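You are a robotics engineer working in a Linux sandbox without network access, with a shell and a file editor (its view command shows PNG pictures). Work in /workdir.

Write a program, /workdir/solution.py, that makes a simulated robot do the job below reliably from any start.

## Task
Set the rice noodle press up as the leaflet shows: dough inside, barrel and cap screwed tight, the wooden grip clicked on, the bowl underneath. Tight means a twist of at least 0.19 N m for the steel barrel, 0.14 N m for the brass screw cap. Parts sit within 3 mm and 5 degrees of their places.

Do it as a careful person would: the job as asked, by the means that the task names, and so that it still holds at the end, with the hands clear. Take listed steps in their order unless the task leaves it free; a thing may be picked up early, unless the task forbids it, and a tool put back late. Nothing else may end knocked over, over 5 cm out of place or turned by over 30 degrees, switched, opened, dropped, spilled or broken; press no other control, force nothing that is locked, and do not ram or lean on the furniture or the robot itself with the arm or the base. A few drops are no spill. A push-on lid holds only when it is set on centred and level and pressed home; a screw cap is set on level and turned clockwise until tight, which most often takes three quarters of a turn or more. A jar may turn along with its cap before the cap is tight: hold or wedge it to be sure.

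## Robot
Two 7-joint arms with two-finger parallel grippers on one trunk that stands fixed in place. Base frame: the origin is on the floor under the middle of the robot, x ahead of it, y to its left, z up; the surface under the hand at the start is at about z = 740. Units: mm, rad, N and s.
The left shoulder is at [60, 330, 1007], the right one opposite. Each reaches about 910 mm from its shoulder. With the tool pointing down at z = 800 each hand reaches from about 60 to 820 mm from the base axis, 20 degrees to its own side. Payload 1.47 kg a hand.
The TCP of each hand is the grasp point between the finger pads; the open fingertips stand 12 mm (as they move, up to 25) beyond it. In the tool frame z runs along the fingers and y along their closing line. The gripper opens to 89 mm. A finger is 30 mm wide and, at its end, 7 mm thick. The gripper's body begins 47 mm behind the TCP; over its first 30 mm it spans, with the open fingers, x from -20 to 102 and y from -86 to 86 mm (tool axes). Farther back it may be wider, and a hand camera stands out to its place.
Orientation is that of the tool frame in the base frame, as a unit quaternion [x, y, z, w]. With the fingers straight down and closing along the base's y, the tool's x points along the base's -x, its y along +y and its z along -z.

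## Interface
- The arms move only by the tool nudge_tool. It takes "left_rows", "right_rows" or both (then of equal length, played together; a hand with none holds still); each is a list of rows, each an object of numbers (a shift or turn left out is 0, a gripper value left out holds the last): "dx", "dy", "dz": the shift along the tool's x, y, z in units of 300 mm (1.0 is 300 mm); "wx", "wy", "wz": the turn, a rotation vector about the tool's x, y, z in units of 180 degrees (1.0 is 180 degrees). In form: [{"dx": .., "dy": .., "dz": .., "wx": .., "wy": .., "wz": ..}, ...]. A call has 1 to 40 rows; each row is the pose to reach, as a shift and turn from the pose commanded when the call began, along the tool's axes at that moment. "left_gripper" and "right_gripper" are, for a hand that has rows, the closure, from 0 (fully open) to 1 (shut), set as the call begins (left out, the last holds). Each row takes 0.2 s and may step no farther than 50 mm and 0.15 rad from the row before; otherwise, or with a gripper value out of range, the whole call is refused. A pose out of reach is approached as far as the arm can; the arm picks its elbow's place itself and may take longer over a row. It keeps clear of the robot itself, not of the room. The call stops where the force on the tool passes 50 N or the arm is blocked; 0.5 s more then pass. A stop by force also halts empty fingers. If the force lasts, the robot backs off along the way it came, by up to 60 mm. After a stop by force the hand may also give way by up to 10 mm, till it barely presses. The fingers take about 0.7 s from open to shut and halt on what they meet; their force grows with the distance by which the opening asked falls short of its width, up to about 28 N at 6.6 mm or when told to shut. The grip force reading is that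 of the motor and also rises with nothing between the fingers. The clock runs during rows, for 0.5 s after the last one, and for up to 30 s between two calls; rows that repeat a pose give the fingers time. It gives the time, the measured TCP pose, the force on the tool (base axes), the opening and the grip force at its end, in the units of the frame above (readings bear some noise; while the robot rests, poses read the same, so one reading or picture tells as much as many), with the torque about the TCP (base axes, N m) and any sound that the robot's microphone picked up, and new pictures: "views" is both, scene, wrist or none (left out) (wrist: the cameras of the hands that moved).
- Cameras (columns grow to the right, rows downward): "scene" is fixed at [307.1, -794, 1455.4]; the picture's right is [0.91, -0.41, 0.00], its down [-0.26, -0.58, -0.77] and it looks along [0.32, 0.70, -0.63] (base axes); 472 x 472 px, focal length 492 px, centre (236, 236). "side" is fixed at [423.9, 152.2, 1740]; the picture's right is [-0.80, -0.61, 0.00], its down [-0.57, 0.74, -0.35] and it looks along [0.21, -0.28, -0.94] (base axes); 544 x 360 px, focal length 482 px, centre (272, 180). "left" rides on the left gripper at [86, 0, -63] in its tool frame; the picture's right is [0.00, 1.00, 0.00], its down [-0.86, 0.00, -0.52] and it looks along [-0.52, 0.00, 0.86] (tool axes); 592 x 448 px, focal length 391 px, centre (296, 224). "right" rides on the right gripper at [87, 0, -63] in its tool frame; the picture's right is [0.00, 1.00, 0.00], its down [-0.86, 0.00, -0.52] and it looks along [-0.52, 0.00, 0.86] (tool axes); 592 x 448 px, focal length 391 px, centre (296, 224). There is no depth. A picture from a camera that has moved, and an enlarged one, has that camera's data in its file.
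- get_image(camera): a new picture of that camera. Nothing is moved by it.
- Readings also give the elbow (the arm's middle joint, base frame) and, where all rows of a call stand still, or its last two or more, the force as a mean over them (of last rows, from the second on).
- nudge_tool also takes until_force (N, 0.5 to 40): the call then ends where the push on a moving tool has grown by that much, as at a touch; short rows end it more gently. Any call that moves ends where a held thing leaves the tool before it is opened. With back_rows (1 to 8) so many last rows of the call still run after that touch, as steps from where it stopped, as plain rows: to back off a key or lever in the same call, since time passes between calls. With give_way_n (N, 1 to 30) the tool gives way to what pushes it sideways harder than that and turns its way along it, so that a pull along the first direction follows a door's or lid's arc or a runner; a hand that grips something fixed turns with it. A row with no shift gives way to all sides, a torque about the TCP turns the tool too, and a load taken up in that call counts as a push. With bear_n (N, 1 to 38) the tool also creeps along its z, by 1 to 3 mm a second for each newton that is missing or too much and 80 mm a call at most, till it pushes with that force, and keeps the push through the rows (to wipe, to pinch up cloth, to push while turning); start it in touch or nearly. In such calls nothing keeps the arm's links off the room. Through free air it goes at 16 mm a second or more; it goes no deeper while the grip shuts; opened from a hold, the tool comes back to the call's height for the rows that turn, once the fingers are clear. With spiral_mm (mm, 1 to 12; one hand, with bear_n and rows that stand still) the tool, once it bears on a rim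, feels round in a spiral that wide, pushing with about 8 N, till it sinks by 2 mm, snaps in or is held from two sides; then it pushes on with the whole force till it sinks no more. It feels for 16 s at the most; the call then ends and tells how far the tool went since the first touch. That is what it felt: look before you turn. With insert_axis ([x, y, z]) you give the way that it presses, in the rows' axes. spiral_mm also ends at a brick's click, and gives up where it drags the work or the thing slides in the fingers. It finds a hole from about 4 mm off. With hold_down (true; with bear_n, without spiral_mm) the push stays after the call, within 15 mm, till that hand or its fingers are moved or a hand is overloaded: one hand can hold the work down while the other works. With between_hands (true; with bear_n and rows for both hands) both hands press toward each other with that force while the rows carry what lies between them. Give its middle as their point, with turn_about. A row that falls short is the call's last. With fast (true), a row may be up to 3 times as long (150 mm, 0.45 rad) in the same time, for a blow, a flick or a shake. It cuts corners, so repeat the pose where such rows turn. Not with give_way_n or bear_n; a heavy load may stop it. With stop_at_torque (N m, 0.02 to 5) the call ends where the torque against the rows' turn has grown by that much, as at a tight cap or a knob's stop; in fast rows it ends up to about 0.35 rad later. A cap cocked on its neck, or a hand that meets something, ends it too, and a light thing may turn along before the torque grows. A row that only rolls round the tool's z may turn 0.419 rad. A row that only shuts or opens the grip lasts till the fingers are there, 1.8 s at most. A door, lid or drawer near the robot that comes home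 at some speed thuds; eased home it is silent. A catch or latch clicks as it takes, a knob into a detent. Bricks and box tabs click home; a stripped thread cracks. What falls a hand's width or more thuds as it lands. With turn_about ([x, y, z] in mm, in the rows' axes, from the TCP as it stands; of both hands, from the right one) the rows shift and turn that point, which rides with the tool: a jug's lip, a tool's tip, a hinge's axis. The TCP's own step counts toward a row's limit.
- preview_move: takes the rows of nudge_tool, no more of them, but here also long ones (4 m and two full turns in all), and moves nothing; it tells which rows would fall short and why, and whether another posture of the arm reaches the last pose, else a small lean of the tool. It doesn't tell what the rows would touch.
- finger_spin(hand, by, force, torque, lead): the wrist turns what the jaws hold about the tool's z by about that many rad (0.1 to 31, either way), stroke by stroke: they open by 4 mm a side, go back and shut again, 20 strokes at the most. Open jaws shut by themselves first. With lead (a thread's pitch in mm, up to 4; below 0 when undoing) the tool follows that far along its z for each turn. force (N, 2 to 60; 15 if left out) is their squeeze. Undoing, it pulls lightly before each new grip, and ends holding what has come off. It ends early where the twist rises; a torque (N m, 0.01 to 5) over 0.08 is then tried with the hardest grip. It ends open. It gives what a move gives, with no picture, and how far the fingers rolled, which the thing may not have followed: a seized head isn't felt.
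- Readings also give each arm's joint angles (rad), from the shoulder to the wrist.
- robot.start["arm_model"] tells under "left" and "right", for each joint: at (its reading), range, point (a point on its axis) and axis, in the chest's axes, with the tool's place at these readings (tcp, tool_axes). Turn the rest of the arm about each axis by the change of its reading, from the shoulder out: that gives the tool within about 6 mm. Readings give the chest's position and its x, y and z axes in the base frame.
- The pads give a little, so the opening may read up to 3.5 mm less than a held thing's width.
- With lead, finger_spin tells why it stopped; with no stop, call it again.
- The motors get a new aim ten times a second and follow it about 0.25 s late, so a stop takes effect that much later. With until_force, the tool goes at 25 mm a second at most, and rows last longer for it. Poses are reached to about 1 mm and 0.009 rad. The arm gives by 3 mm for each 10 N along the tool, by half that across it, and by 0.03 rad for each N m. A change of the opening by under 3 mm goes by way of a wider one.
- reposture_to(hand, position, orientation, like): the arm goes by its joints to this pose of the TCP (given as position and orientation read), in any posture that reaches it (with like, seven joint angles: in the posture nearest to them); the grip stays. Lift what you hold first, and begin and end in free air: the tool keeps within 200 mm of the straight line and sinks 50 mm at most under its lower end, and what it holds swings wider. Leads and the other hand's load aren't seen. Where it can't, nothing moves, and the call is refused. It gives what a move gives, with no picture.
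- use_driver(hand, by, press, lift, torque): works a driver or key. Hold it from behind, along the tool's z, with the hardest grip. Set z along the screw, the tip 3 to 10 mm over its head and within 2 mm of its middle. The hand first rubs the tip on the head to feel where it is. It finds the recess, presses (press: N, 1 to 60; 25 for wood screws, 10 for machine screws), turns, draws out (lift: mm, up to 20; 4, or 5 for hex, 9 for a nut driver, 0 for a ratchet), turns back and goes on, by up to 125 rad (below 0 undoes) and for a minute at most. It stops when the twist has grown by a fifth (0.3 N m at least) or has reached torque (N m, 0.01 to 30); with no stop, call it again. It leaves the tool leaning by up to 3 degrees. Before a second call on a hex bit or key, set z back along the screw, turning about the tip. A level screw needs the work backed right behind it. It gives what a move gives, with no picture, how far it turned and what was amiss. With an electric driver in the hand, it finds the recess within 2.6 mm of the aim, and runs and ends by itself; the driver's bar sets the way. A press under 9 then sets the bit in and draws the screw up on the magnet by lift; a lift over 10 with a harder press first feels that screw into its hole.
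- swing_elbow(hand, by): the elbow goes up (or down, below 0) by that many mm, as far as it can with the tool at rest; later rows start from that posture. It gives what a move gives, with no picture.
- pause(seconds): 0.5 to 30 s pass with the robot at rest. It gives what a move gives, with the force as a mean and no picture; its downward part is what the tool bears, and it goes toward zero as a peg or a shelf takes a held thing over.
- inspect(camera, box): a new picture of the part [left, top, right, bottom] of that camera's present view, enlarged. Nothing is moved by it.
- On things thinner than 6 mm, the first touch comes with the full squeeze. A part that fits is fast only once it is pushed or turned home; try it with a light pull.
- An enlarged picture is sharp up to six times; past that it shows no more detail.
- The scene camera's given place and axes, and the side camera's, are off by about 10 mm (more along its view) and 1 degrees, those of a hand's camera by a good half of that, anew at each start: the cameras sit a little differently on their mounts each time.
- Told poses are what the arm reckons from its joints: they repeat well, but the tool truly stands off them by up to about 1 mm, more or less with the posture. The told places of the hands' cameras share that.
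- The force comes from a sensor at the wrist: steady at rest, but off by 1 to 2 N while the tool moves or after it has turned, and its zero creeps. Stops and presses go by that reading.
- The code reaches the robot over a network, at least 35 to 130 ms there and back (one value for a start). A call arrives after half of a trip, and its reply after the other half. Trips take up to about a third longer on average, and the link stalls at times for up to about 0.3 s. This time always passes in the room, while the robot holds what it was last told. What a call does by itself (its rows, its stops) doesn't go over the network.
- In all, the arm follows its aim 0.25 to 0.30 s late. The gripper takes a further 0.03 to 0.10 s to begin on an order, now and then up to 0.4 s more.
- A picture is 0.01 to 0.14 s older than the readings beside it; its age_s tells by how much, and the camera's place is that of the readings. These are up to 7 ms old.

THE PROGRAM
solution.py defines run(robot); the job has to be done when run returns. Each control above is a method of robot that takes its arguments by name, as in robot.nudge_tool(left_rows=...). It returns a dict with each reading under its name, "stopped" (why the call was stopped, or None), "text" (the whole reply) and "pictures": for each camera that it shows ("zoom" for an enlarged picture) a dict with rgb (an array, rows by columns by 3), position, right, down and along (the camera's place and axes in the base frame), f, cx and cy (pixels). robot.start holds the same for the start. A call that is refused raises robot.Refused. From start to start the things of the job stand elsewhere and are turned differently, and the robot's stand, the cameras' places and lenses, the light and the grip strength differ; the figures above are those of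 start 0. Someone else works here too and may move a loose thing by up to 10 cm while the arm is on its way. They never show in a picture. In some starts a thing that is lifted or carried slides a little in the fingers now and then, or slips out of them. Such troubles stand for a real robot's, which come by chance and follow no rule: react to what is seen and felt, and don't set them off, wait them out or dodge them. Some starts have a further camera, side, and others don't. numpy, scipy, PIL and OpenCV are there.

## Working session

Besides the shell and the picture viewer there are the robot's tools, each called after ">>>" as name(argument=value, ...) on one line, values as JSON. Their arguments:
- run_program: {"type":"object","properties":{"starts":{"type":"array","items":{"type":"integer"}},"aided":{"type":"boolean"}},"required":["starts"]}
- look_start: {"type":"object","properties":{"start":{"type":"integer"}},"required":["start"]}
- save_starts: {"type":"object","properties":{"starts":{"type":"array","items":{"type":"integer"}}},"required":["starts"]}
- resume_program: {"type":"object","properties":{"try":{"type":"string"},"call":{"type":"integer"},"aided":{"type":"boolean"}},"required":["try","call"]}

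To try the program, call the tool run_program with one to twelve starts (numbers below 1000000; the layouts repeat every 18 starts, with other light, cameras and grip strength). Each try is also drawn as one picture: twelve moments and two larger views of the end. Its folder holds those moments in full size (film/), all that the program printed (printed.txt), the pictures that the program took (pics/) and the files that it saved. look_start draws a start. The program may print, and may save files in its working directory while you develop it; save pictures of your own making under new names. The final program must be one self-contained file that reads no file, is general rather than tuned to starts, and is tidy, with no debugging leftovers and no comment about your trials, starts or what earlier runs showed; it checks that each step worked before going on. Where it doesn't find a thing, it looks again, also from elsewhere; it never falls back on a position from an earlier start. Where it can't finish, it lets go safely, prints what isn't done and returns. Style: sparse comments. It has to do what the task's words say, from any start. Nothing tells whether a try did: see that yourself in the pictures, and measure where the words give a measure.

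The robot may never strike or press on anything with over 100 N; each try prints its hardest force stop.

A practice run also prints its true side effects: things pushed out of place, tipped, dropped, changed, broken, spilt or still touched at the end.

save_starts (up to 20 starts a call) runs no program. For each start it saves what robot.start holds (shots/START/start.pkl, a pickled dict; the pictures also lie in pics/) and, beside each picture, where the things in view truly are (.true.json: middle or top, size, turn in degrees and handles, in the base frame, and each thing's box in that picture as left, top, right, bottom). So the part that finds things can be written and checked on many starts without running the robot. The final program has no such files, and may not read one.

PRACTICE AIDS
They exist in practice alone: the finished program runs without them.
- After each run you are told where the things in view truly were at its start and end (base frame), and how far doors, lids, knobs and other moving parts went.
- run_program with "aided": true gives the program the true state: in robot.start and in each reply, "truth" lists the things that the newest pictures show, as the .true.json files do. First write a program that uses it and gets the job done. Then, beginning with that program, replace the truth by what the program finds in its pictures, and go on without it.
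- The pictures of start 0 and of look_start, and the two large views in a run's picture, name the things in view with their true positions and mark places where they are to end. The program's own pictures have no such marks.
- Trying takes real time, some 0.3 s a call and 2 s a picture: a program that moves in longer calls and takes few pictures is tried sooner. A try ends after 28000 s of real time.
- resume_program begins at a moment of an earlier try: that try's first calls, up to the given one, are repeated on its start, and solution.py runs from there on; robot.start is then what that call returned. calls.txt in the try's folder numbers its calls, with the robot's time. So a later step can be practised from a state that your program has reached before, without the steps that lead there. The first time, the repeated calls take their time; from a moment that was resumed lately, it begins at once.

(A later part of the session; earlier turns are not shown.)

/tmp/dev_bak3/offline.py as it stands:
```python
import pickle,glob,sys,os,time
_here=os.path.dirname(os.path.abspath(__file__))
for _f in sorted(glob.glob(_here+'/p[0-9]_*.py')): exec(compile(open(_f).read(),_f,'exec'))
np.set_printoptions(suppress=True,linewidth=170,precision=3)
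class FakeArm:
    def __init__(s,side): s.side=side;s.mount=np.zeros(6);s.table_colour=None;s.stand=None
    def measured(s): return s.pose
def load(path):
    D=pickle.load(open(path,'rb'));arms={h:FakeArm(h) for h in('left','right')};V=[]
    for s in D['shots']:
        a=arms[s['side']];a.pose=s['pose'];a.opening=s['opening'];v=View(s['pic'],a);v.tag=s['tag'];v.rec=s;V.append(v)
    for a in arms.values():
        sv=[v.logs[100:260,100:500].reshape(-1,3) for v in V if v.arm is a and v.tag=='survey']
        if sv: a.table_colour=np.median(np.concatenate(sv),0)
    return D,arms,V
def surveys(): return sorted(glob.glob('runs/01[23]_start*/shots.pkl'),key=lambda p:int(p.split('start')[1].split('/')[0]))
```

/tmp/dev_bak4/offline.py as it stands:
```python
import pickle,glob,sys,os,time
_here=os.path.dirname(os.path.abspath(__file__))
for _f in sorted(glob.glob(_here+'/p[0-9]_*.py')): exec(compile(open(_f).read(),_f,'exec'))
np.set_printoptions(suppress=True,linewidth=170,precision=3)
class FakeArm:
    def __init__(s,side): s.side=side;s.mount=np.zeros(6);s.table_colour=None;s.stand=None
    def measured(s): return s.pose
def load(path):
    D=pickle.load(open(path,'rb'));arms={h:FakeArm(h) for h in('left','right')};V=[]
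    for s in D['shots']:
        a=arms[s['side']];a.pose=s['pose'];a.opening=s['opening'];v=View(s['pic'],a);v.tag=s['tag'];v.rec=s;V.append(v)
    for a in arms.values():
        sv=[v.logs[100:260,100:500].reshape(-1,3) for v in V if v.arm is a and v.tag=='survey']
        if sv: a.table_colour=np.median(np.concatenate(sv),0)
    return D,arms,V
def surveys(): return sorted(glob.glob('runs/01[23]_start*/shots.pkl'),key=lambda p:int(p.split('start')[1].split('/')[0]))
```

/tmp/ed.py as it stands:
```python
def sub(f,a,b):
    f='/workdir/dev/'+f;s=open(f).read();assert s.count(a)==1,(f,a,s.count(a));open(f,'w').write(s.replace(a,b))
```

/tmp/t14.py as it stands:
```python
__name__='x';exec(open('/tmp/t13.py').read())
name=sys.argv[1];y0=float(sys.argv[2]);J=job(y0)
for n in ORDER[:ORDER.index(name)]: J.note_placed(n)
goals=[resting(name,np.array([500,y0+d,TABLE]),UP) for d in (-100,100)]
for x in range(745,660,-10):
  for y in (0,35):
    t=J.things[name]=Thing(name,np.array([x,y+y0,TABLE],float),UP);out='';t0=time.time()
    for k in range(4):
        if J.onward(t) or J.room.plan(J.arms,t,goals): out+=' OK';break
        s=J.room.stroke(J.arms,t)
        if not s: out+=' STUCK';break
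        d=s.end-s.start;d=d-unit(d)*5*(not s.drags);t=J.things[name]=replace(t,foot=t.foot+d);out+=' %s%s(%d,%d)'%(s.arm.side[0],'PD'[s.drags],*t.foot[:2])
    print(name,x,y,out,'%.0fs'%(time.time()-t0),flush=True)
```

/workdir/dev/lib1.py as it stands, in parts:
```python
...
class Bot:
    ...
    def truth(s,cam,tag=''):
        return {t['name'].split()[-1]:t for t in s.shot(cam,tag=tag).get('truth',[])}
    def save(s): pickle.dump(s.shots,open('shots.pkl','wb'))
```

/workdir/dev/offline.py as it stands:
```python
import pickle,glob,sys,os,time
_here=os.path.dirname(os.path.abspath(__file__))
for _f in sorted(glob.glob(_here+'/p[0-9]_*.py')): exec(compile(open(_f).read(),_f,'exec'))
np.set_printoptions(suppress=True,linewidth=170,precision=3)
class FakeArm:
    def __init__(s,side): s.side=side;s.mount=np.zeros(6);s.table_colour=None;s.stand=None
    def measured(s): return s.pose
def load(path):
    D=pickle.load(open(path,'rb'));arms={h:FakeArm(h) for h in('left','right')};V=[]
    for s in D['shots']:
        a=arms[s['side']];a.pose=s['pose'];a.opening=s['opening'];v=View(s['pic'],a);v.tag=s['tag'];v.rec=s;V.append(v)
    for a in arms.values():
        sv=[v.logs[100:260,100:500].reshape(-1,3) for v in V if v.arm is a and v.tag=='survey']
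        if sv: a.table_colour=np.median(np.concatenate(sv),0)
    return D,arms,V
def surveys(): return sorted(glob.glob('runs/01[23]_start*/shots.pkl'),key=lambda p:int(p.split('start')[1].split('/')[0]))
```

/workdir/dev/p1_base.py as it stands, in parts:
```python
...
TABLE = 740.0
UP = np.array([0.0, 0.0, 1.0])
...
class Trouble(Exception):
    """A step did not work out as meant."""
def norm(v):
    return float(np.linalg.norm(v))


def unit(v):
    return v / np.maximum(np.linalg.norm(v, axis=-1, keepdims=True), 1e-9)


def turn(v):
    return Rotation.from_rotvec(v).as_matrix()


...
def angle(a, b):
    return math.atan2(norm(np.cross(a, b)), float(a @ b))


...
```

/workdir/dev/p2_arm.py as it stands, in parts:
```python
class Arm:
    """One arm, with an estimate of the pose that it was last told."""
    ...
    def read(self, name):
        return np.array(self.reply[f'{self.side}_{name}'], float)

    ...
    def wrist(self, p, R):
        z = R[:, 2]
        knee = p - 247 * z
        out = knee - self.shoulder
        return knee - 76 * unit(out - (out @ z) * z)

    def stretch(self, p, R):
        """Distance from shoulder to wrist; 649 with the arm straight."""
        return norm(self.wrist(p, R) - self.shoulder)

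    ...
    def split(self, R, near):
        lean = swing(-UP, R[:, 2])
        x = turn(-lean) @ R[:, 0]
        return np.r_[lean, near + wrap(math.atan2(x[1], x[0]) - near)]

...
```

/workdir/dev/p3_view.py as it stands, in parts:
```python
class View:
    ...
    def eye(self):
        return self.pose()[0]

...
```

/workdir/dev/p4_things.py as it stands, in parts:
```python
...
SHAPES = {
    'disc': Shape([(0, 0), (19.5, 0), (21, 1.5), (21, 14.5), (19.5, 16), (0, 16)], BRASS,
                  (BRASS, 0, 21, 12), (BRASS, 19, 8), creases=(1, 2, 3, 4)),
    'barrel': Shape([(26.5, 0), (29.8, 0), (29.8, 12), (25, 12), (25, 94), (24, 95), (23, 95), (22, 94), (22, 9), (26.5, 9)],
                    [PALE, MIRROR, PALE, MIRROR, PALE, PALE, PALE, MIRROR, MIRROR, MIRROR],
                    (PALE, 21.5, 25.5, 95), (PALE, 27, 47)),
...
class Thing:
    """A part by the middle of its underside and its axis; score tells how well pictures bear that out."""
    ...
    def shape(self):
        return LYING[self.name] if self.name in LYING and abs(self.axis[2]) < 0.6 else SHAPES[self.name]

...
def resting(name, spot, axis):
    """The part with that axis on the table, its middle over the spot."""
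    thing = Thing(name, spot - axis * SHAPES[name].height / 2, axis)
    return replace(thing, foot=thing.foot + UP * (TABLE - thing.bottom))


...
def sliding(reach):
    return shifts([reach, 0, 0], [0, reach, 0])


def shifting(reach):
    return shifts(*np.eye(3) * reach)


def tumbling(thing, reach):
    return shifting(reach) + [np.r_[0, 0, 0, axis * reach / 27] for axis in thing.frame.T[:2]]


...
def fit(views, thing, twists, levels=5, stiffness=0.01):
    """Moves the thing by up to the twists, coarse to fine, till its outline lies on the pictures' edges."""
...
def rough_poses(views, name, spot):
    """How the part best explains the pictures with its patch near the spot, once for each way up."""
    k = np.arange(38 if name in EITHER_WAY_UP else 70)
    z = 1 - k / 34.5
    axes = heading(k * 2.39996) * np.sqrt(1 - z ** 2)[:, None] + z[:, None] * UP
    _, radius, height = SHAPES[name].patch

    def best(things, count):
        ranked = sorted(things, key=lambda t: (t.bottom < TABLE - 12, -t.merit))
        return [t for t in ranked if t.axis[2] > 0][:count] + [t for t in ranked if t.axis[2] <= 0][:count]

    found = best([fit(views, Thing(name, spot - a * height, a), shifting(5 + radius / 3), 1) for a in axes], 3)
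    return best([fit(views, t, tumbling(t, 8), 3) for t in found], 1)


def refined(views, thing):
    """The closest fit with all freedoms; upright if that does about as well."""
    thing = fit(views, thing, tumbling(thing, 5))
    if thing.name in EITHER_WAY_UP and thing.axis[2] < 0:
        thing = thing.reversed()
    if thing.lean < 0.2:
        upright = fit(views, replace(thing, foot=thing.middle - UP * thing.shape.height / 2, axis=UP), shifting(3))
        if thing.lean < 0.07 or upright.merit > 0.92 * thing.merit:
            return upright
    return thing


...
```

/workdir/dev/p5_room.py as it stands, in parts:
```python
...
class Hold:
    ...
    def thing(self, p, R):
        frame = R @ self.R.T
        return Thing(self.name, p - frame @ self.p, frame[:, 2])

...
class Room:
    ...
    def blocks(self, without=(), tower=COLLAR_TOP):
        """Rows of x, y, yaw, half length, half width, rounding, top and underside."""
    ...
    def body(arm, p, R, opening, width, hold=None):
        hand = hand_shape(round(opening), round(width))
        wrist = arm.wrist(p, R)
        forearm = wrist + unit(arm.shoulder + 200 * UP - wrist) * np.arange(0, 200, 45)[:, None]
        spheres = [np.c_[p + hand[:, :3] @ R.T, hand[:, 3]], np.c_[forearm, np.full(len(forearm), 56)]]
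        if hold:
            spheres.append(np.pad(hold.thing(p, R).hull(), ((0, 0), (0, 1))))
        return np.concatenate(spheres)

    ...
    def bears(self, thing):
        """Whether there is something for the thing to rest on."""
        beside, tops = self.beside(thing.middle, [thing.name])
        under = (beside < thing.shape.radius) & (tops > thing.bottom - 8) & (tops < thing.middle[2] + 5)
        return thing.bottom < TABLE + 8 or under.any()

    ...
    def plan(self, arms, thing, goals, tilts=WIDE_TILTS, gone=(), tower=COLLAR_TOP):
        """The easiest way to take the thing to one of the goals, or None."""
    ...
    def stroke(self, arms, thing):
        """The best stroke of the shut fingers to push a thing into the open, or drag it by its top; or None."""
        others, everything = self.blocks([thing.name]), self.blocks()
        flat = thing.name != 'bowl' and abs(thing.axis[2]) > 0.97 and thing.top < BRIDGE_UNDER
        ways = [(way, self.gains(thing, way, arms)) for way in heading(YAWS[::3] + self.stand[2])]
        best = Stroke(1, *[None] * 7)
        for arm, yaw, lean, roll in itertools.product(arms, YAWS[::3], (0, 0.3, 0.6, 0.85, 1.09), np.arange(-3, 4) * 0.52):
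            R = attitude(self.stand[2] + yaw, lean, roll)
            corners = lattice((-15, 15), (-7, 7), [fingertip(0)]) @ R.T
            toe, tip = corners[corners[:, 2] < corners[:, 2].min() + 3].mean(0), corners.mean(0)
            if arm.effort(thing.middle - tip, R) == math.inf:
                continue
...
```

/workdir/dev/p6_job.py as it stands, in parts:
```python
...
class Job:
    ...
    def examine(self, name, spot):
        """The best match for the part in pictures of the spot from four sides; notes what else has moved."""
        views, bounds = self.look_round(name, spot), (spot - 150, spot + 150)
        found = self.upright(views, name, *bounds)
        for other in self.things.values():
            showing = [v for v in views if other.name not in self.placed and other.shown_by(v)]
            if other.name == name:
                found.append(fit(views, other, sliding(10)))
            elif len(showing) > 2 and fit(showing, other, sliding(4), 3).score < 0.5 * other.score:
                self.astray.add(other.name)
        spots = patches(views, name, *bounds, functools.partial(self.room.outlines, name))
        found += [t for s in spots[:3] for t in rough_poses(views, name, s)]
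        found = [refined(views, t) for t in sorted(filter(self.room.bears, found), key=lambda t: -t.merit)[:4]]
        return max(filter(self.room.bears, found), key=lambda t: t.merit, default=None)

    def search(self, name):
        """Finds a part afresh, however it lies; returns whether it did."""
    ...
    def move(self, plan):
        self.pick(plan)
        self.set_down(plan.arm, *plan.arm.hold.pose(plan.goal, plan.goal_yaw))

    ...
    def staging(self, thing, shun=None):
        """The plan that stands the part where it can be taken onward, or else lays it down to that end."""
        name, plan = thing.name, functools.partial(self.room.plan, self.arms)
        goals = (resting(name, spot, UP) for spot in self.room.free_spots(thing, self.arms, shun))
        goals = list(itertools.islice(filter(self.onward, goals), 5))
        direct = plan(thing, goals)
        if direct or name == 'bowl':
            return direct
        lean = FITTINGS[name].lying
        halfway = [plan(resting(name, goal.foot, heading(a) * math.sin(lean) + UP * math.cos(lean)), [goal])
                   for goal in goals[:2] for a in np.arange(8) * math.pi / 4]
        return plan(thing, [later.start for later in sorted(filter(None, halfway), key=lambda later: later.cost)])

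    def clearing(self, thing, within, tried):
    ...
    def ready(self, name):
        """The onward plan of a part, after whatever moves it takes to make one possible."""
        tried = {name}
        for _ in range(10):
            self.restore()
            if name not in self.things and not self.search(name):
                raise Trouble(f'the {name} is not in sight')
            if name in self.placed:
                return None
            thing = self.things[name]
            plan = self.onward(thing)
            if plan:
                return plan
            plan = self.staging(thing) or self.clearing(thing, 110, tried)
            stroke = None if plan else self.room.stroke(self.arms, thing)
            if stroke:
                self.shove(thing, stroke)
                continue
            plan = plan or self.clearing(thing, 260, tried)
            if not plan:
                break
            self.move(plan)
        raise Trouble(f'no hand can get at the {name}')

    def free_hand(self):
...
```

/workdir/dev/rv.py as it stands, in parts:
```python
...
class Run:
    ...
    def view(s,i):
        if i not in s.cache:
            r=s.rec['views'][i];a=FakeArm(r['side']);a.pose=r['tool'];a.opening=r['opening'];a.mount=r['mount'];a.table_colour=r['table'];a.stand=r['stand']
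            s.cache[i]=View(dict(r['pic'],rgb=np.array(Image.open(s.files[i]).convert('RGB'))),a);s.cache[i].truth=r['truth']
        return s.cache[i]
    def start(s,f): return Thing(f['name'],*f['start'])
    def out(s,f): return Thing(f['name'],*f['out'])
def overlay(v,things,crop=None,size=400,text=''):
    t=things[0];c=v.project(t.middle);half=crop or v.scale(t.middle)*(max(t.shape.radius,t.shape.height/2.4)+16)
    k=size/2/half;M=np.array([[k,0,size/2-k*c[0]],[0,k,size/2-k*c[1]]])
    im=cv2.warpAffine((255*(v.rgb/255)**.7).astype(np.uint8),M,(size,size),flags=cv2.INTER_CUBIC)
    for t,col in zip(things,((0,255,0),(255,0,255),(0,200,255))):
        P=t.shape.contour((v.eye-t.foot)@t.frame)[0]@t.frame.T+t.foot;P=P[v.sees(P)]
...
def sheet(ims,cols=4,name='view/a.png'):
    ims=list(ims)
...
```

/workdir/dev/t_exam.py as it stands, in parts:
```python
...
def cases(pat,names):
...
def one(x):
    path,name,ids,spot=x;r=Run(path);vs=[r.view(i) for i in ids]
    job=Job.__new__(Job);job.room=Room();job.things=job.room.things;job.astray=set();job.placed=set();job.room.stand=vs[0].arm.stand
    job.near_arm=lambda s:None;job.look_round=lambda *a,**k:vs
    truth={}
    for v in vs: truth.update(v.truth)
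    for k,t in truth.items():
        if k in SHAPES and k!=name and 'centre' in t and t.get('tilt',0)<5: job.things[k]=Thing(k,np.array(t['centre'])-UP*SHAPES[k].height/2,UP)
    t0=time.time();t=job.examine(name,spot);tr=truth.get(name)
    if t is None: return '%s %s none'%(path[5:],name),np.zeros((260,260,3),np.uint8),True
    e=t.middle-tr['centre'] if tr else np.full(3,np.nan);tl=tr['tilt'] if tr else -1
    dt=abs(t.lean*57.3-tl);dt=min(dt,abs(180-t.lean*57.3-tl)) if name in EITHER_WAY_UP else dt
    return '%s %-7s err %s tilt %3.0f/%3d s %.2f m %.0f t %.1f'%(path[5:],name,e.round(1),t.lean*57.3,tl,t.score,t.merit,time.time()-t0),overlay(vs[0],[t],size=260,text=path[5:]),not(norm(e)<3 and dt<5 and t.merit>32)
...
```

```bash
cd /workdir; python3 - <<'E'
exec(open('/tmp/ed.py').read())
sub('p5_room.py','''        return thing.bottom < TABLE + 8 or under.any()''','''        return abs(thing.bottom - TABLE) < 7 or under.any()''')
sub('p5_room.py','''        others, everything = self.blocks([thing.name]), self.blocks()
''','''        if thing.bottom > TABLE + 12:
            return None
        others, everything = self.blocks([thing.name]), self.blocks()
''')
sub('p6_job.py','''        return plan(thing, [later.start for later in sorted(filter(None, halfway), key=lambda later: later.cost)])
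''','''        laid = plan(thing, [later.start for later in sorted(filter(None, halfway), key=lambda later: later.cost)])
        elsewhere = [resting(name, goal.foot, thing.axis) for goal in goals if norm(goal.foot - thing.middle) > 90]
        return laid or plan(thing, elsewhere)
''')
sub('p6_job.py','''"""The plan that stands the part where it can be taken onward, or else lays it down to that end."""''',
 '''"""The plan that stands the part where it can be taken onward, or else lays or shifts it to that end."""''')
sub('p6_job.py','''            self.move(plan)
        raise Trouble(f'no hand can get at the {name}')''','''            self.move(plan)
        self.astray.add(name)
        raise Trouble(f'no hand can get at the {name}')''')
E
sed -i 's/job.near_arm=lambda s:None;job.look_round=lambda \*a,\*\*k:vs/job.look_round=lambda *a,**k:vs/' dev/t_exam.py
timeout 570 python3 dev/t_exam.py '029_start2[56]' grip barrel disc
```

```text
029_start25 barrel  err [  8.6 -12.5   8.9] tilt 108/ 93 s 0.36 m 3 t 26.6
029_start25 barrel  err [ 5.3 -5.5 17.1] tilt  76/ 93 s 0.36 m 17 t 23.7
029_start26 grip none
029_start26 grip    err [-6.5  5.7  5.1] tilt  59/180 s 0.83 m 4 t 10.7
029_start26 grip none
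029_start26 grip    err [ 2.8 -0.  -2.4] tilt 147/180 s 0.66 m 25 t 13.6
19 cases 6 doubtful
```

View /workdir/view/a.png

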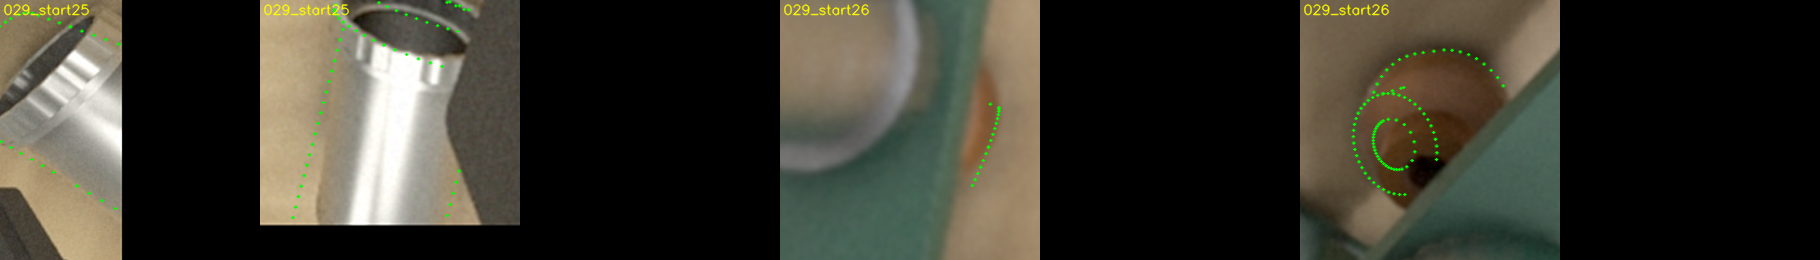

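```bash
cd /workdir; cat > /tmp/t20.py <<'E'
__name__='x';exec(open('/workdir/dev/t_exam.py').read())
ims=[]
for path,name,ids,spot in list(cases(sys.argv[1],sys.argv[2:3]))[::int(sys.argv[3]) if len(sys.argv)>3 else 1][:4]:
    r=Run(path);print(spot)
    for i in ids:
        v=r.view(i);tr=v.truth.get(name);c=np.array(tr['centre'],float) if tr else spot
        t=Thing(name,c+UP*SHAPES[name].height/2,-UP);ims.append(overlay(v,[t],crop=110,size=300,text=str((v.eye-spot).round())))
sheet(ims,4)
E
python3 /tmp/t20.py 029_start26 grip
```

```text
[649.8 299.5 785. ]
[649.8 299.5 990. ]
[684. 306. 760.]
[682.2 297.8 747.6]
```

View /workdir/view/a.png

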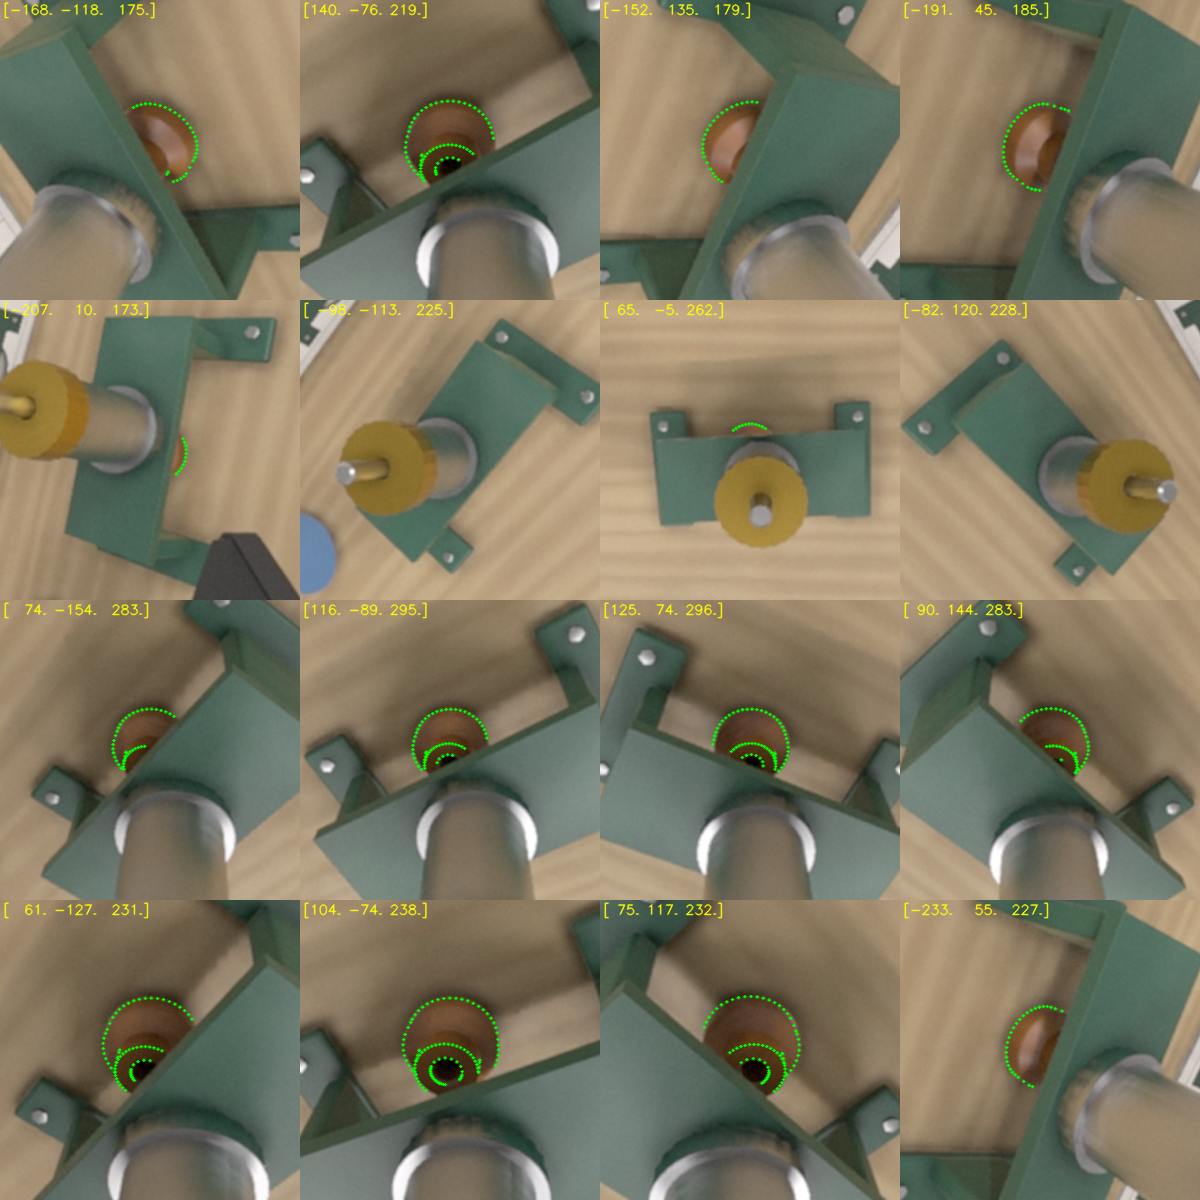

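```bash
cd /workdir; python3 - <<'E'
exec(open('/tmp/ed.py').read())
sub('p4_things.py','''    return best([fit(views, t, tumbling(t, 8), 3) for t in found], 1)
''','''    found = best([fit(views, t, tumbling(t, 8), 3) for t in found], 1)
    return found + [fit(views, resting(name, spot, way * UP), sliding(20), 4) for way in (1, -1)]
''')
sub('p4_things.py','"""How the part best explains the pictures with its patch near the spot, once for each way up."""',
 '"""Ways in which the part may explain the pictures, with its patch near the spot."""')
sub('p4_things.py','''    if thing.lean < 0.2:
        upright = fit(views, replace(thing, foot=thing.middle - UP * thing.shape.height / 2, axis=UP), shifting(3))
        if thing.lean < 0.07 or upright.merit > 0.92 * thing.merit:
            return upright
''','''    plumb = math.copysign(1, thing.axis[2]) * UP
    if angle(thing.axis, plumb) < 0.2:
        level = fit(views, replace(thing, foot=thing.middle - plumb * thing.shape.height / 2, axis=plumb), shifting(3))
        if angle(thing.axis, plumb) < 0.07 or level.merit > 0.92 * thing.merit:
            return level
''')
sub('p4_things.py','all freedoms; upright if that','all freedoms; a plumb one if that')
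sub('p6_job.py','''        found = [refined(views, t) for t in sorted(filter(self.room.bears, found), key=lambda t: -t.merit)[:4]]
''','''        found = sorted(filter(self.room.bears, found), key=lambda t: -t.merit)[:5]
        found = [refined(views, t) for t in found]
''')
E
timeout 570 python3 dev/t_exam.py '029_start2[567]' grip plunger
```

```text
029_start26 plunger err [-0.8 -1.5  2.6] tilt 103/102 s 0.86 m 79 t 16.4
029_start26 grip    err [-1.  -0.4 -2.5] tilt   5/180 s 0.76 m 27 t 14.8
029_start26 grip    err [-6.5  5.7  5.1] tilt  59/180 s 0.83 m 4 t 10.1
029_start26 grip    err [-0.9 -1.8 -1.9] tilt 168/180 s 0.91 m 21 t 17.3
029_start26 grip    err [-0.  -0.6 -1.1] tilt 180/180 s 0.70 m 27 t 17.9
029_start27 grip    err [-158.4  341.1   -2.2] tilt 180/ 67 s 0.00 m -3 t 16.8
029_start27 grip    err [ 40.7 226.9  -1.7] tilt   0/ 67 s 0.00 m -4 t 10.6
24 cases 7 doubtful
```

```bash
cd /workdir; cat > dev/moves.py <<'E'
# moves.py GLOB: things that moved while they were not the one being handled
import sys,glob,pickle,re,numpy as np
for path in sorted(glob.glob('/workdir/runs/'+sys.argv[1])):
    rec=pickle.load(open(path+'/rec.pkl','rb'));last={};log=open(path+'/log.txt').read().split('\n')
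    picks=[(int(l.split()[0]),re.search(r'hold\((\w+)|shove (\w+)|(slide_bowl)',l)) for l in log if '> pick' in l or '> shove' in l or '> slide_bowl' in l]
    picks=[(n,m[1] or m[2] or 'bowl') for n,m in picks]
    for v in rec['views']:
        for k,t in v['truth'].items():
            if 'centre' not in t: continue
            c=np.array(t['centre'],float)
            if k in last and np.linalg.norm(c-last[k][1])>2.5 and last[k][1][2]<800 and v['n']>10:
                cur=[p for n,p in picks if n<=last[k][0]][-1:]+[p for n,p in picks if last[k][0]<n<=v['n']]
                if k not in cur[:1] and (k not in cur or np.linalg.norm(c-last[k][1])<45): print(path.split('/')[-1],k,'calls',last[k][0],v['n'],last[k][1],'->',c,'handling',cur)
            last[k]=v['n'],c
E
python3 dev/moves.py '02[789]_*'; awk '$1>=60 && $1<=80' runs/028_start2/log.txt | cut -c1-170
```

```text
028_start2 bowl calls 65 69 [ 624. -447.  763.] -> [ 611. -448.  771.] handling ['grip']
028_start2 bowl calls 69 75 [ 611. -448.  771.] -> [ 603. -451.  763.] handling ['grip', 'disc']
028_start20 bowl calls 56 61 [ 624. -447.  763.] -> [ 607. -450.  768.] handling ['grip']
028_start20 bowl calls 61 67 [ 607. -450.  768.] -> [ 602. -451.  763.] handling ['grip', 'disc']
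029_start25 dough calls 111 122 [ 440. -102.  762.] -> [ 427. -123.  762.] handling ['barrel']
029_start27 plate calls 109 117 [730. 410. 742.] -> [739. 412. 742.] handling ['dough']
  61  152.5      < examine dough[499.7 140.3 740.2]^0 s0.76 m48 | err [-1.3  0.3  0.7] tilt 180 age 0
  61  152.5    < search True 
  61  152.5  > ready plunger
  61  152.5  > ready cap
  61  152.5  > ready grip
  61  152.5    > staging grip[ 916.5 -286.8  740. ]^0 s0.96 m24
  61  152.5    < staging plan(R hold(grip 1.08 o63) yaw 0.3 cost 6.0 -> grip[ 500. -360.  740.]^0 s0.00 m0) 
  61  152.5    > pick plan(R hold(grip 1.08 o63) yaw 0.3 cost 6.0 -> grip[ 500. -360.  740.]^0 s0.00 m0)
  65  175.6      fit verify grip s=1.00 m=59 foot [ 917.3 -286.3  740. ] d [0.8 0.5 0. ] da 0.000 lean 0.0 | err [ 0.3 -0.3  0. ] prior [-0.5 -0.8  0. ] tilt 0
  69  180.3      fit verify grip s=0.77 m=43 foot [ 917.1 -285.9  740. ] d [-0.2  0.4  0. ] da 0.000 lean 0.0 | err [0.1 0.1 0. ] prior [ 0.3 -0.3  0. ] tilt 0
  70  182.3    > set_down R [ 493.5 -367.8  767.7] R
  72  191.0      stop: row 12 (right hand): touch  [493.3, -368.2, 767.7] [-0.1, 0.0, 0.6] 47.7
  75  193.9      fit verify grip s=1.00 m=65 foot [ 499.7 -360.2  740. ] d [0.  0.2 0. ] da 0.000 lean 0.0 | err [-0.3 -0.2  0. ] prior [-0.3 -0.4  0. ] tilt 0
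  75  193.9  > fit_part disc
  75  193.9    > ready disc
  75  193.9    > pick plan(L hold(disc 0.08 o57) yaw -0.2 cost 0.2 -> disc[650.1  -0.  849. ]^0 s0.00 m0)
  78  204.0      fit verify disc s=0.96 m=82 foot [459.7 243.1 740. ] d [ 0.9 -0.2  0. ] da 0.000 lean 0.0 | err [-1.3 -0.9  0. ] prior [-2.2 -0.8  0. ] tilt 0
```

```bash
cd /workdir; cat > /tmp/t21.py <<'E'
exec(open('/workdir/dev/rv.py').read())
S=pickle.load(open('shots/2/start.pkl','rb')) if os.path.exists('shots/2/start.pkl') else pickle.load(open(glob.glob('shots/*/start.pkl')[0],'rb'))
M=S['arm_model'];print({k:(v if k not in('left','right') else list(v)) for k,v in M.items()})
def fk(side,q):
    m=M[side];J=m['joints'];R=np.eye(3);t=np.zeros(3);out=[]
    for j,a in zip(J,q):
        p,ax=np.array(j['point'],float),np.array(j['axis'],float)
        out.append((R@p+t+[0,0,1007],R@ax));Q=turn(ax*(a-j['at']));t=R@(p-Q@p)+t;R=R@Q
    return out,R@np.array(m['tcp'])+t+[0,0,1007]
if __name__=='__main__':
  r=Run('runs/028_start2')
  for v in r.rec['views']:
    if v['n'] in(65,69):
        J,tcp=fk(v['side'],v['q']);print(v['n'],v['q'],'tcp',tcp.round(),v['tool'][0],'z',v['tool'][1][:,2],'x',v['tool'][1][:,0])
        for p,a in J: print('   ',p.round(),a.round(2))
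        a=Arm.__new__(Arm);a.shoulder=np.array([60,-330,1007.]);print('model wrist',a.wrist(*v['tool']).round(),'knee',(v['tool'][0]-247*v['tool'][1][:,2]).round())
E
python3 /tmp/t21.py; ls runs/028_start2/film; grep -n "^6[0-9] \|^7[01] " runs/028_start2/calls.txt
```

```text
{'left': ['at', 'range', 'point', 'axis', 'slides', 'tcp', 'tool_axes'], 'right': ['at', 'range', 'point', 'axis', 'slides', 'tcp', 'tool_axes']}
00_0s.png
01_22s.png
02_52s.png
03_74s.png
04_113s.png
05_145s.png
06_188s.png
07_245s.png
08_349s.png
09_413s.png
10_571s.png
11_637s.png
60:60 152.5 s nudge_tool
61:61 152.6 s get_image
62:62 167.8 s nudge_tool
63:63 173.3 s nudge_tool
64:64 175.6 s nudge_tool
65:65 175.8 s inspect
66:66 176.7 s nudge_tool
67:67 179.2 s nudge_tool
68:68 180.3 s nudge_tool
69:69 180.4 s get_image
70:70 182.3 s nudge_tool
71:71 187.9 s nudge_toolTraceback (most recent call last):
  File "/tmp/t21.py", line 14, in <module>
    J,tcp=fk(v['side'],v['q']);print(v['n'],v['q'],'tcp',tcp.round(),v['tool'][0],'z',v['tool'][1][:,2],'x',v['tool'][1][:,0])
          ~~^^^^^^^^^^^^^^^^^^
  File "/tmp/t21.py", line 5, in fk
    m=M[side];J=m['joints'];R=np.eye(3);t=np.zeros(3);out=[]
                ~^^^^^^^^^^
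KeyError: 'joints'
```

```bash
cd /workdir; sed -i "s/m=M\[side\];J=m\['joints'\];/m=M[side];J=[dict(point=p,axis=a,at=t) for p,a,t in zip(m['point'],m['axis'],m['at'])];/" /tmp/t21.py; python3 /tmp/t21.py; python3 -c "
from PIL import Image
im=Image.open('/workdir/runs/028_start2/film/06_188s.png');print(im.size);im.resize((im.width*2,im.height*2),Image.LANCZOS).save('/workdir/view/a.png')"
```

```text
{'left': ['at', 'range', 'point', 'axis', 'slides', 'tcp', 'tool_axes'], 'right': ['at', 'range', 'point', 'axis', 'slides', 'tcp', 'tool_axes']}
65 [ 2.691 -1.518 -2.224  0.929 -1.105  0.017  0.003] tcp [ 907. -291.  818.] [ 907.2 -291.1  817.3] z [ 0.831  0.299 -0.468] x [0.44  0.16  0.884]
    [  60. -330. 1007.] [0. 0. 1.]
    [  60. -330. 1007.] [-0.44 -0.9   0.  ]
    [ 323. -457. 1022.] [ 0.9  -0.43  0.05]
    [ 343. -421.  991.] [0.23 0.57 0.79]
    [ 669. -377.  866.] [ 0.84  0.3  -0.45]
    [ 669. -377.  866.] [-0.34  0.94 -0.01]
    [ 783. -335.  888.] [ 0.83  0.3  -0.47]
model wrist [ 661. -318.  890.] knee [ 702. -365.  933.]
69 [ 2.738 -1.665 -2.15   0.805 -1.077  0.012 -0.143] tcp [ 908. -289.  769.] [ 907.8 -289.2  769.1] z [ 0.831  0.3   -0.469] x [0.44  0.162 0.883]
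    [  60. -330. 1007.] [0. 0. 1.]
    [  60. -330. 1007.] [-0.39 -0.92  0.  ]
    [ 328. -445.  979.] [ 0.92 -0.39 -0.09]
    [ 343. -403.  951.] [0.29 0.47 0.83]
    [ 666. -365.  818.] [ 0.84  0.3  -0.46]
    [ 666. -365.  818.] [-0.27  0.95  0.12]
    [ 783. -334.  839.] [ 0.83  0.3  -0.47]
model wrist [ 662. -311.  847.] knee [ 703. -363.  885.]
(640, 400)
```

View /workdir/view/a.png

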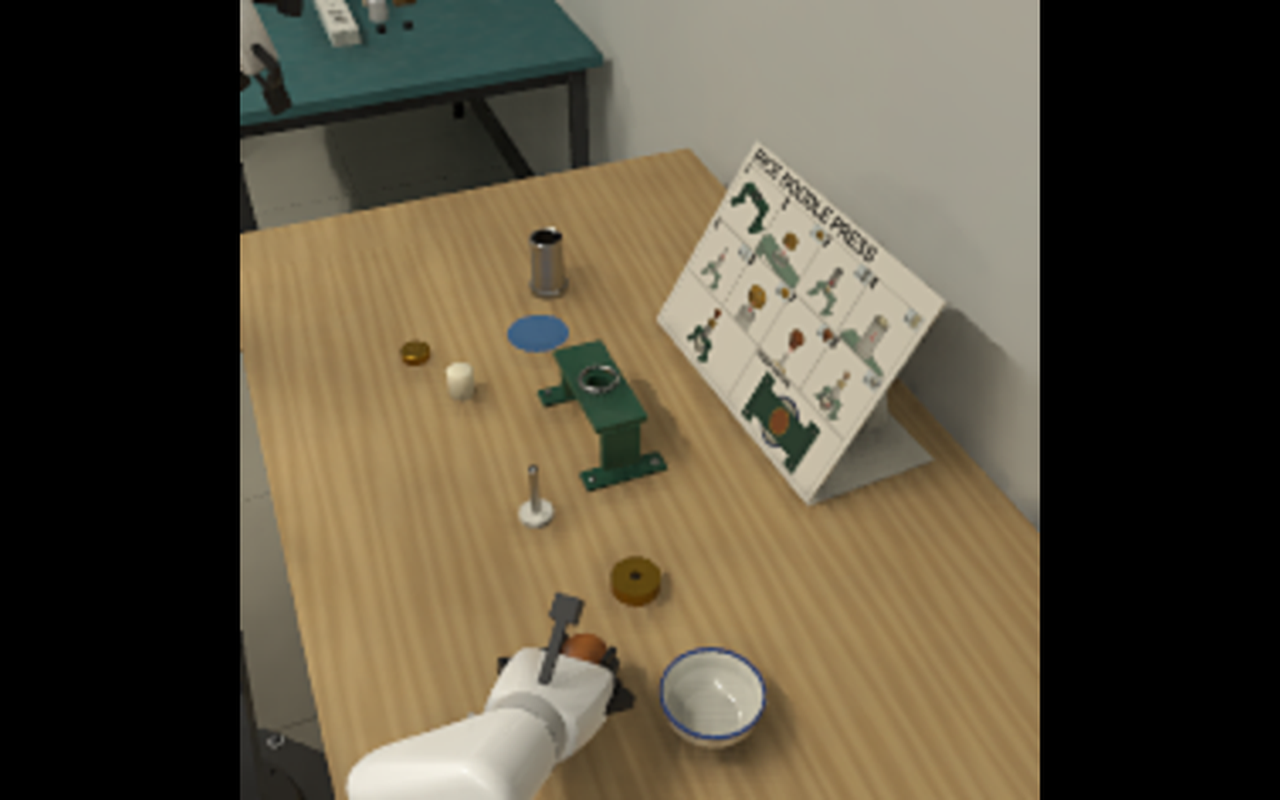

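```bash
cd /workdir; cat > /tmp/t22.py <<'E'
__name__='x';exec(open('/tmp/t21.py').read())
print(np.array(M['left']['range']).T)
import re
rows=[]
for path in sorted(glob.glob('runs/02[36789]_*')):
    rec=pickle.load(open(path+'/rec.pkl','rb'))
    for n,name,k,text in rec['calls']:
        if name!='nudge_tool': continue
        for side in('left','right'):
            g=lambda key:np.array(eval(re.search(side+'_'+key+r': (\[.*?\])',text)[1]))
            try: p,quat,q=g('position'),g('orientation'),g('joint angles')
            except Exception: continue
            if abs(abs(p[1])-480)<3 and abs(p[0]-340)<3: continue
            R=Rotation.from_quat(quat).as_matrix();J,tcp=fk(side,q)
            a=Arm.__new__(Arm);a.shoulder=np.array([60,330*(1 if side=='left' else -1),1007.]);w=a.wrist(p,R);knee=p-247*R[:,2]
            bend=angle(R[:,2],knee-a.shoulder)
            mid=(J[4][0]+J[3][0])/2;mm=w+unit(a.shoulder+200*UP-w)*norm(mid-J[4][0])
            rows.append((bend,norm(J[4][0]-w),J[4][0][2]-w[2],mid[2]-mm[2],norm(mid-mm),J[4][0][2],q[5],mid[2],int(path[5:8])*1000+int(path.split('start')[1]),n))
A=np.array(rows);np.save('/tmp/arm.npy',A)
for lo in np.arange(0,2,.15):
    B=A[(A[:,0]>=lo)&(A[:,0]<lo+.15)]
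    if len(B): print('%.2f n=%4d wrist dev med %3.0f p95 %3.0f max %3.0f dz min %4.0f | midarm dz med %4.0f min %4.0f dev max %3.0f | lowest wrist %.0f mid %.0f q6 %.2f..%.2f'%(lo,len(B),np.median(B[:,1]),np.percentile(B[:,1],95),B[:,1].max(),B[:,2].min(),np.median(B[:,3]),B[:,3].min(),B[:,4].max(),B[:,5].min(),B[:,7].min(),B[:,6].min(),B[:,6].max()))
B=A[A[:,5]<900];print(len(B));print(B[np.argsort(B[:,5])][::max(1,len(B)//25)].round(1))
E
python3 /tmp/t22.py
```

```text
{'left': ['at', 'range', 'point', 'axis', 'slides', 'tcp', 'tool_axes'], 'right': ['at', 'range', 'point', 'axis', 'slides', 'tcp', 'tool_axes']}
[[-3.054 -2.025 -3.054 -0.052 -3.054 -1.658 -3.054]
 [ 3.054  2.059  3.054  3.159  3.054  3.107  3.054]]
0.00 n=   7 wrist dev med  29 p95  66 max  66 dz min  -26 | midarm dz med   21 min    8 dev max 104 | lowest wrist 815 mid 982 q6 -1.31..-1.15
0.15 n=  13 wrist dev med 149 p95 150 max 150 dz min  -24 | midarm dz med   29 min  -12 dev max 216 | lowest wrist 815 mid 974 q6 -1.21..0.70
0.30 n=  25 wrist dev med 106 p95 151 max 152 dz min  -54 | midarm dz med   30 min  -21 dev max 183 | lowest wrist 820 mid 990 q6 -1.34..0.64
0.45 n=  86 wrist dev med  60 p95 144 max 149 dz min  -52 | midarm dz med   32 min  -53 dev max 173 | lowest wrist 816 mid 883 q6 -1.22..0.57
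0.60 n= 103 wrist dev med 100 p95 137 max 148 dz min  -60 | midarm dz med   39 min  -62 dev max 210 | lowest wrist 817 mid 951 q6 -1.05..1.22
0.75 n= 321 wrist dev med  67 p95 125 max 149 dz min  -43 | midarm dz med   42 min  -75 dev max 183 | lowest wrist 843 mid 899 q6 -0.84..1.35
0.90 n= 407 wrist dev med  87 p95  97 max 140 dz min  -45 | midarm dz med   79 min -107 dev max 209 | lowest wrist 848 mid 899 q6 -0.55..1.31
1.05 n= 209 wrist dev med  43 p95 117 max 140 dz min  -45 | midarm dz med   35 min  -52 dev max 184 | lowest wrist 916 mid 995 q6 -1.04..1.26
1.20 n= 602 wrist dev med  24 p95 124 max 151 dz min  -56 | midarm dz med   30 min -125 dev max 201 | lowest wrist 847 mid 904 q6 -1.54..1.45
1.35 n=1023 wrist dev med  12 p95  56 max 151 dz min  -60 | midarm dz med   38 min -125 dev max 203 | lowest wrist 863 mid 916 q6 -1.56..1.50
1.50 n=1519 wrist dev med  12 p95  41 max 151 dz min  -21 | midarm dz med   25 min  -99 dev max 188 | lowest wrist 962 mid 1032 q6 -1.55..1.87
1.65 n=1510 wrist dev med   8 p95  33 max 149 dz min  -16 | midarm dz med   14 min  -68 dev max 175 | lowest wrist 956 mid 1006 q6 -0.81..1.78
1.80 n= 877 wrist dev med   6 p95  41 max  68 dz min   -5 | midarm dz med    6 min  -80 dev max 214 | lowest wrist 994 mid 1052 q6 0.80..2.13
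1.95 n= 135 wrist dev med   7 p95  36 max  45 dz min   -3 | midarm dz med   14 min  -24 dev max 115 | lowest wrist 998 mid 1069 q6 0.88..1.70
135
[[    0.1    54.3   -17.3    16.5    97.2   815.     -1.3   990.3 26008.    266. ]
 [    0.6    98.5   -57.9   -12.6   115.1   816.7    -1.    986.1 26000.    226. ]
 [    0.5    59.6   -28.9   -52.7    86.    817.7     0.    884.  26002.     60. ]
 [    0.1    29.4     4.7    28.4    92.7   819.1    -1.2   983.  29026.    348. ]
 [    0.1     1.1    -0.3    20.5   103.5   819.8    -1.3   985.1 29026.    350. ]
 [    0.4   106.4   -53.9   -20.6   109.9   820.2    -1.3   990.4 29030.    303. ]
 [    0.3    53.7   -24.3    17.5    92.2   820.8    -1.    987.5 29027.    440. ]
 [    0.3    44.7   -17.6    24.7    89.5   841.2    -1.   1006.3 29027.    438. ]
 [    0.9    59.1   -44.8   -84.5   139.7   848.4     0.3   899.1 29025.    355. ]
 [    0.6    50.3   -16.5   -39.     76.1   852.7     0.1   915.7 23002.     60. ]
 [    0.6    49.8   -17.1   -39.2    76.2   855.9     0.1   918.6 23002.     57. ]
 [    0.9    58.4   -43.9   -83.2   139.5   859.2     0.3   908.3 29025.    356. ]
 [    0.4    17.4     7.4    30.3    87.1   865.3    -0.8  1010.4 23002.     63. ]
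 [    0.5    63.8   -23.3   -43.2    88.8   866.3     0.    928.4 28002.     64. ]
 [    0.7    78.3   -47.2    -4.9   118.4   866.9    -0.8  1028.8 26000.    342. ]
 [    0.2    25.      4.7    31.3    92.2   868.7    -1.2  1034.  29026.    346. ]
 [    0.5    88.2   -31.7     4.1   100.6   878.2    -1.2  1046.6 29030.    298. ]
 [    0.8     4.8     4.2   -32.8   127.2   883.     -0.4   961.5 26005.    209. ]
 [    0.2   149.8    41.8   -11.8   216.4   892.5     0.7   973.8 29030.    280. ]
 [    0.2   148.9    42.2   -11.5   215.8   893.3     0.7   974.4 29030.    279. ]
 [    1.3   135.6   -55.6   -25.1   143.7   893.6    -1.1  1020.  26000.    279. ]
 [    1.3   135.1   -55.7   -25.3   143.5   893.8    -1.1  1019.8 26000.    219. ]
 [    0.6     2.5     0.1    39.4    82.9   894.1    -0.7  1061.2 26008.    251. ]
 [    0.6     5.6    -0.7    38.6    83.5   894.4    -0.8  1063.6 28008.    212. ]
 [    0.6     1.2    -0.4    26.8    89.5   894.5    -0.9  1068.2 26008.    240. ]
 [    0.5    12.5    -2.1    11.3    95.2   894.8    -1.1  1068.6 28008.    205. ]
 [    1.3   138.3   -52.1   -28.    154.    896.7    -0.9  1016.8 26000.    339. ]]
```

```bash
cd /workdir; python3 - <<'E'
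exec(open('/tmp/ed.py').read())
sub('p5_room.py','''        wrist = arm.wrist(p, R)
        forearm = wrist + unit(arm.shoulder + 200 * UP - wrist) * np.arange(0, 200, 45)[:, None]
        spheres''','''        forearm = arm.forearm(p, R)
        spheres''')
sub('p2_arm.py','''    def stretch(self, p, R):''','''    def forearm(self, p, R):
        """Points that the forearm may pass through; behind a tool that leans far, it may hang low."""
        z = R[:, 2]
        wrists, elbows = [self.wrist(p, R)], [self.shoulder + 200 * UP]
        for a in (-0.8, 0, 0.8) if angle(z, -UP) > 0.65 else ():
            wrists.append(p - 247 * z + 76 * turn(a * z) @ unit(z[2] * z - UP))
            elbows.append(self.shoulder + 50 * UP)
        return np.concatenate([w + unit(e - w) * np.arange(0, 200, 45)[:, None] for w, e in zip(wrists, elbows)])

    def stretch(self, p, R):''')
sub('p5_room.py','np.full(len(forearm), 56)','np.full(len(forearm), 58)')
E
cat /tmp/t5.py; cat /tmp/t13.py | head -20
```

```text
exec(open('dev/offline.py').read().replace('__file__',"'dev/offline.py'"))
CAL=pickle.load(open('dev/cal.pkl','rb'))
class Rb: start=pickle.load(open('shots/0/start.pkl','rb'))
for path in surveys():
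    D,arms,V=load(path);t0=time.time();J=Job(Rb)
    for a in J.arms: a.mount,a.stand=CAL[path,a.side];arms[a.side].mount=a.mount;arms[a.side].stand=a.stand
    vs=[v for v in V if v.tag=='survey'];J.room.stand=a.stand;J.room.leaflet=find_leaflet(vs)
    for k in ('plate','bowl','cap','disc','grip','barrel','plunger','dough'):
        for t in J.upright(vs,k,*TABLE_AREA): J.things[k]=t
    out=[]
    pl=J.things['plate'].foot-[*a.stand[:2],0]
    for k in ORDER:
        t=J.things.get(k)
        if not t: out.append(k+' MISSING');continue
        if k=='bowl':
            for n in ORDER[:-1]: J.note_placed(n)
        P=J.onward(t);m=''
        if not P: m='*';P=J.staging(t)
        out.append('%s%s %s'%(m,k[:3],'NONE' if not P else '%s %.2f/%.0f c%.1f'%(P.arm.side[0],math.atan2(P.hold.R[2,0],-P.hold.R[2,2]),P.hold.opening-P.hold.width,P.cost)))
    print(path.split('start')[1][:2],'|'.join(out),pl[:2].round(),round(time.time()-t0,1))
exec(open('dev/offline.py').read().replace('__file__',"'dev/offline.py'"))
class Rb: start=pickle.load(open('shots/0/start.pkl','rb'))
def job(y0=0):
    J=Job(Rb)
    for a in J.arms: a.stand=np.array([650.,y0,0])
    J.room.stand=a.stand;J.room.leaflet=np.array([[860.,y0-100],[860,y0+280]]);return J
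if __name__=='__main__':
  name=sys.argv[1];y0=float(sys.argv[2])
  J=job(y0)
  for n in ORDER[:ORDER.index(name)]: J.note_placed(n)
  print(name,y0)
  for x in range(740,559,-15):
    row=''
    for y in range(135,-136,-15):
        t=J.things[name]=Thing(name,np.array([x,y+y0,TABLE],float),UP)
        b=J.room.blocks([name]);g=J.room.gaps(np.r_[t.middle,0][None],b)[0][0]
        if (g[b[:,7]<t.top]<t.shape.radius).any(): row+='#';continue
        goals=[resting(name,np.array([500,y0+d,TABLE]),UP) for d in (-100,100)]
        row+='.' if J.onward(t) else 's' if J.room.plan(J.arms,t,goals) else 'X'
    print(x,row,flush=True)
```

```bash
cd /workdir; (timeout 500 python3 /tmp/t5.py > /tmp/o1 2>&1 &) ; timeout 500 python3 /tmp/t14.py disc 200 > /tmp/o2 2>&1; sleep 20; cat /tmp/o1; cat /tmp/o2
```

```text
disc 745 0  OK 0s
disc 745 35  OK 0s
disc 735 0  OK 0s
disc 735 35  OK 0s
disc 725 0  OK 0s
disc 725 35  OK 0s
disc 715 0  OK 0s
disc 715 35  OK 0s
disc 705 0  lD(791,250) OK 5s
disc 705 35  lD(791,285) OK 4s
disc 695 0  lD(781,250) OK 3s
disc 695 35  lD(781,285) OK 4s
disc 685 0  lD(741,167) OK 6s
disc 685 35  lD(775,235) OK 5s
disc 675 0  rD(570,200) OK 7s
disc 675 35  lD(730,235) OK 6s
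disc 665 0  rD(560,200) OK 8s
disc 665 35  rD(560,235) OK 6s
```

```bash
cd /workdir; sleep 30; cat /tmp/o1
```

```text
(no output)
```

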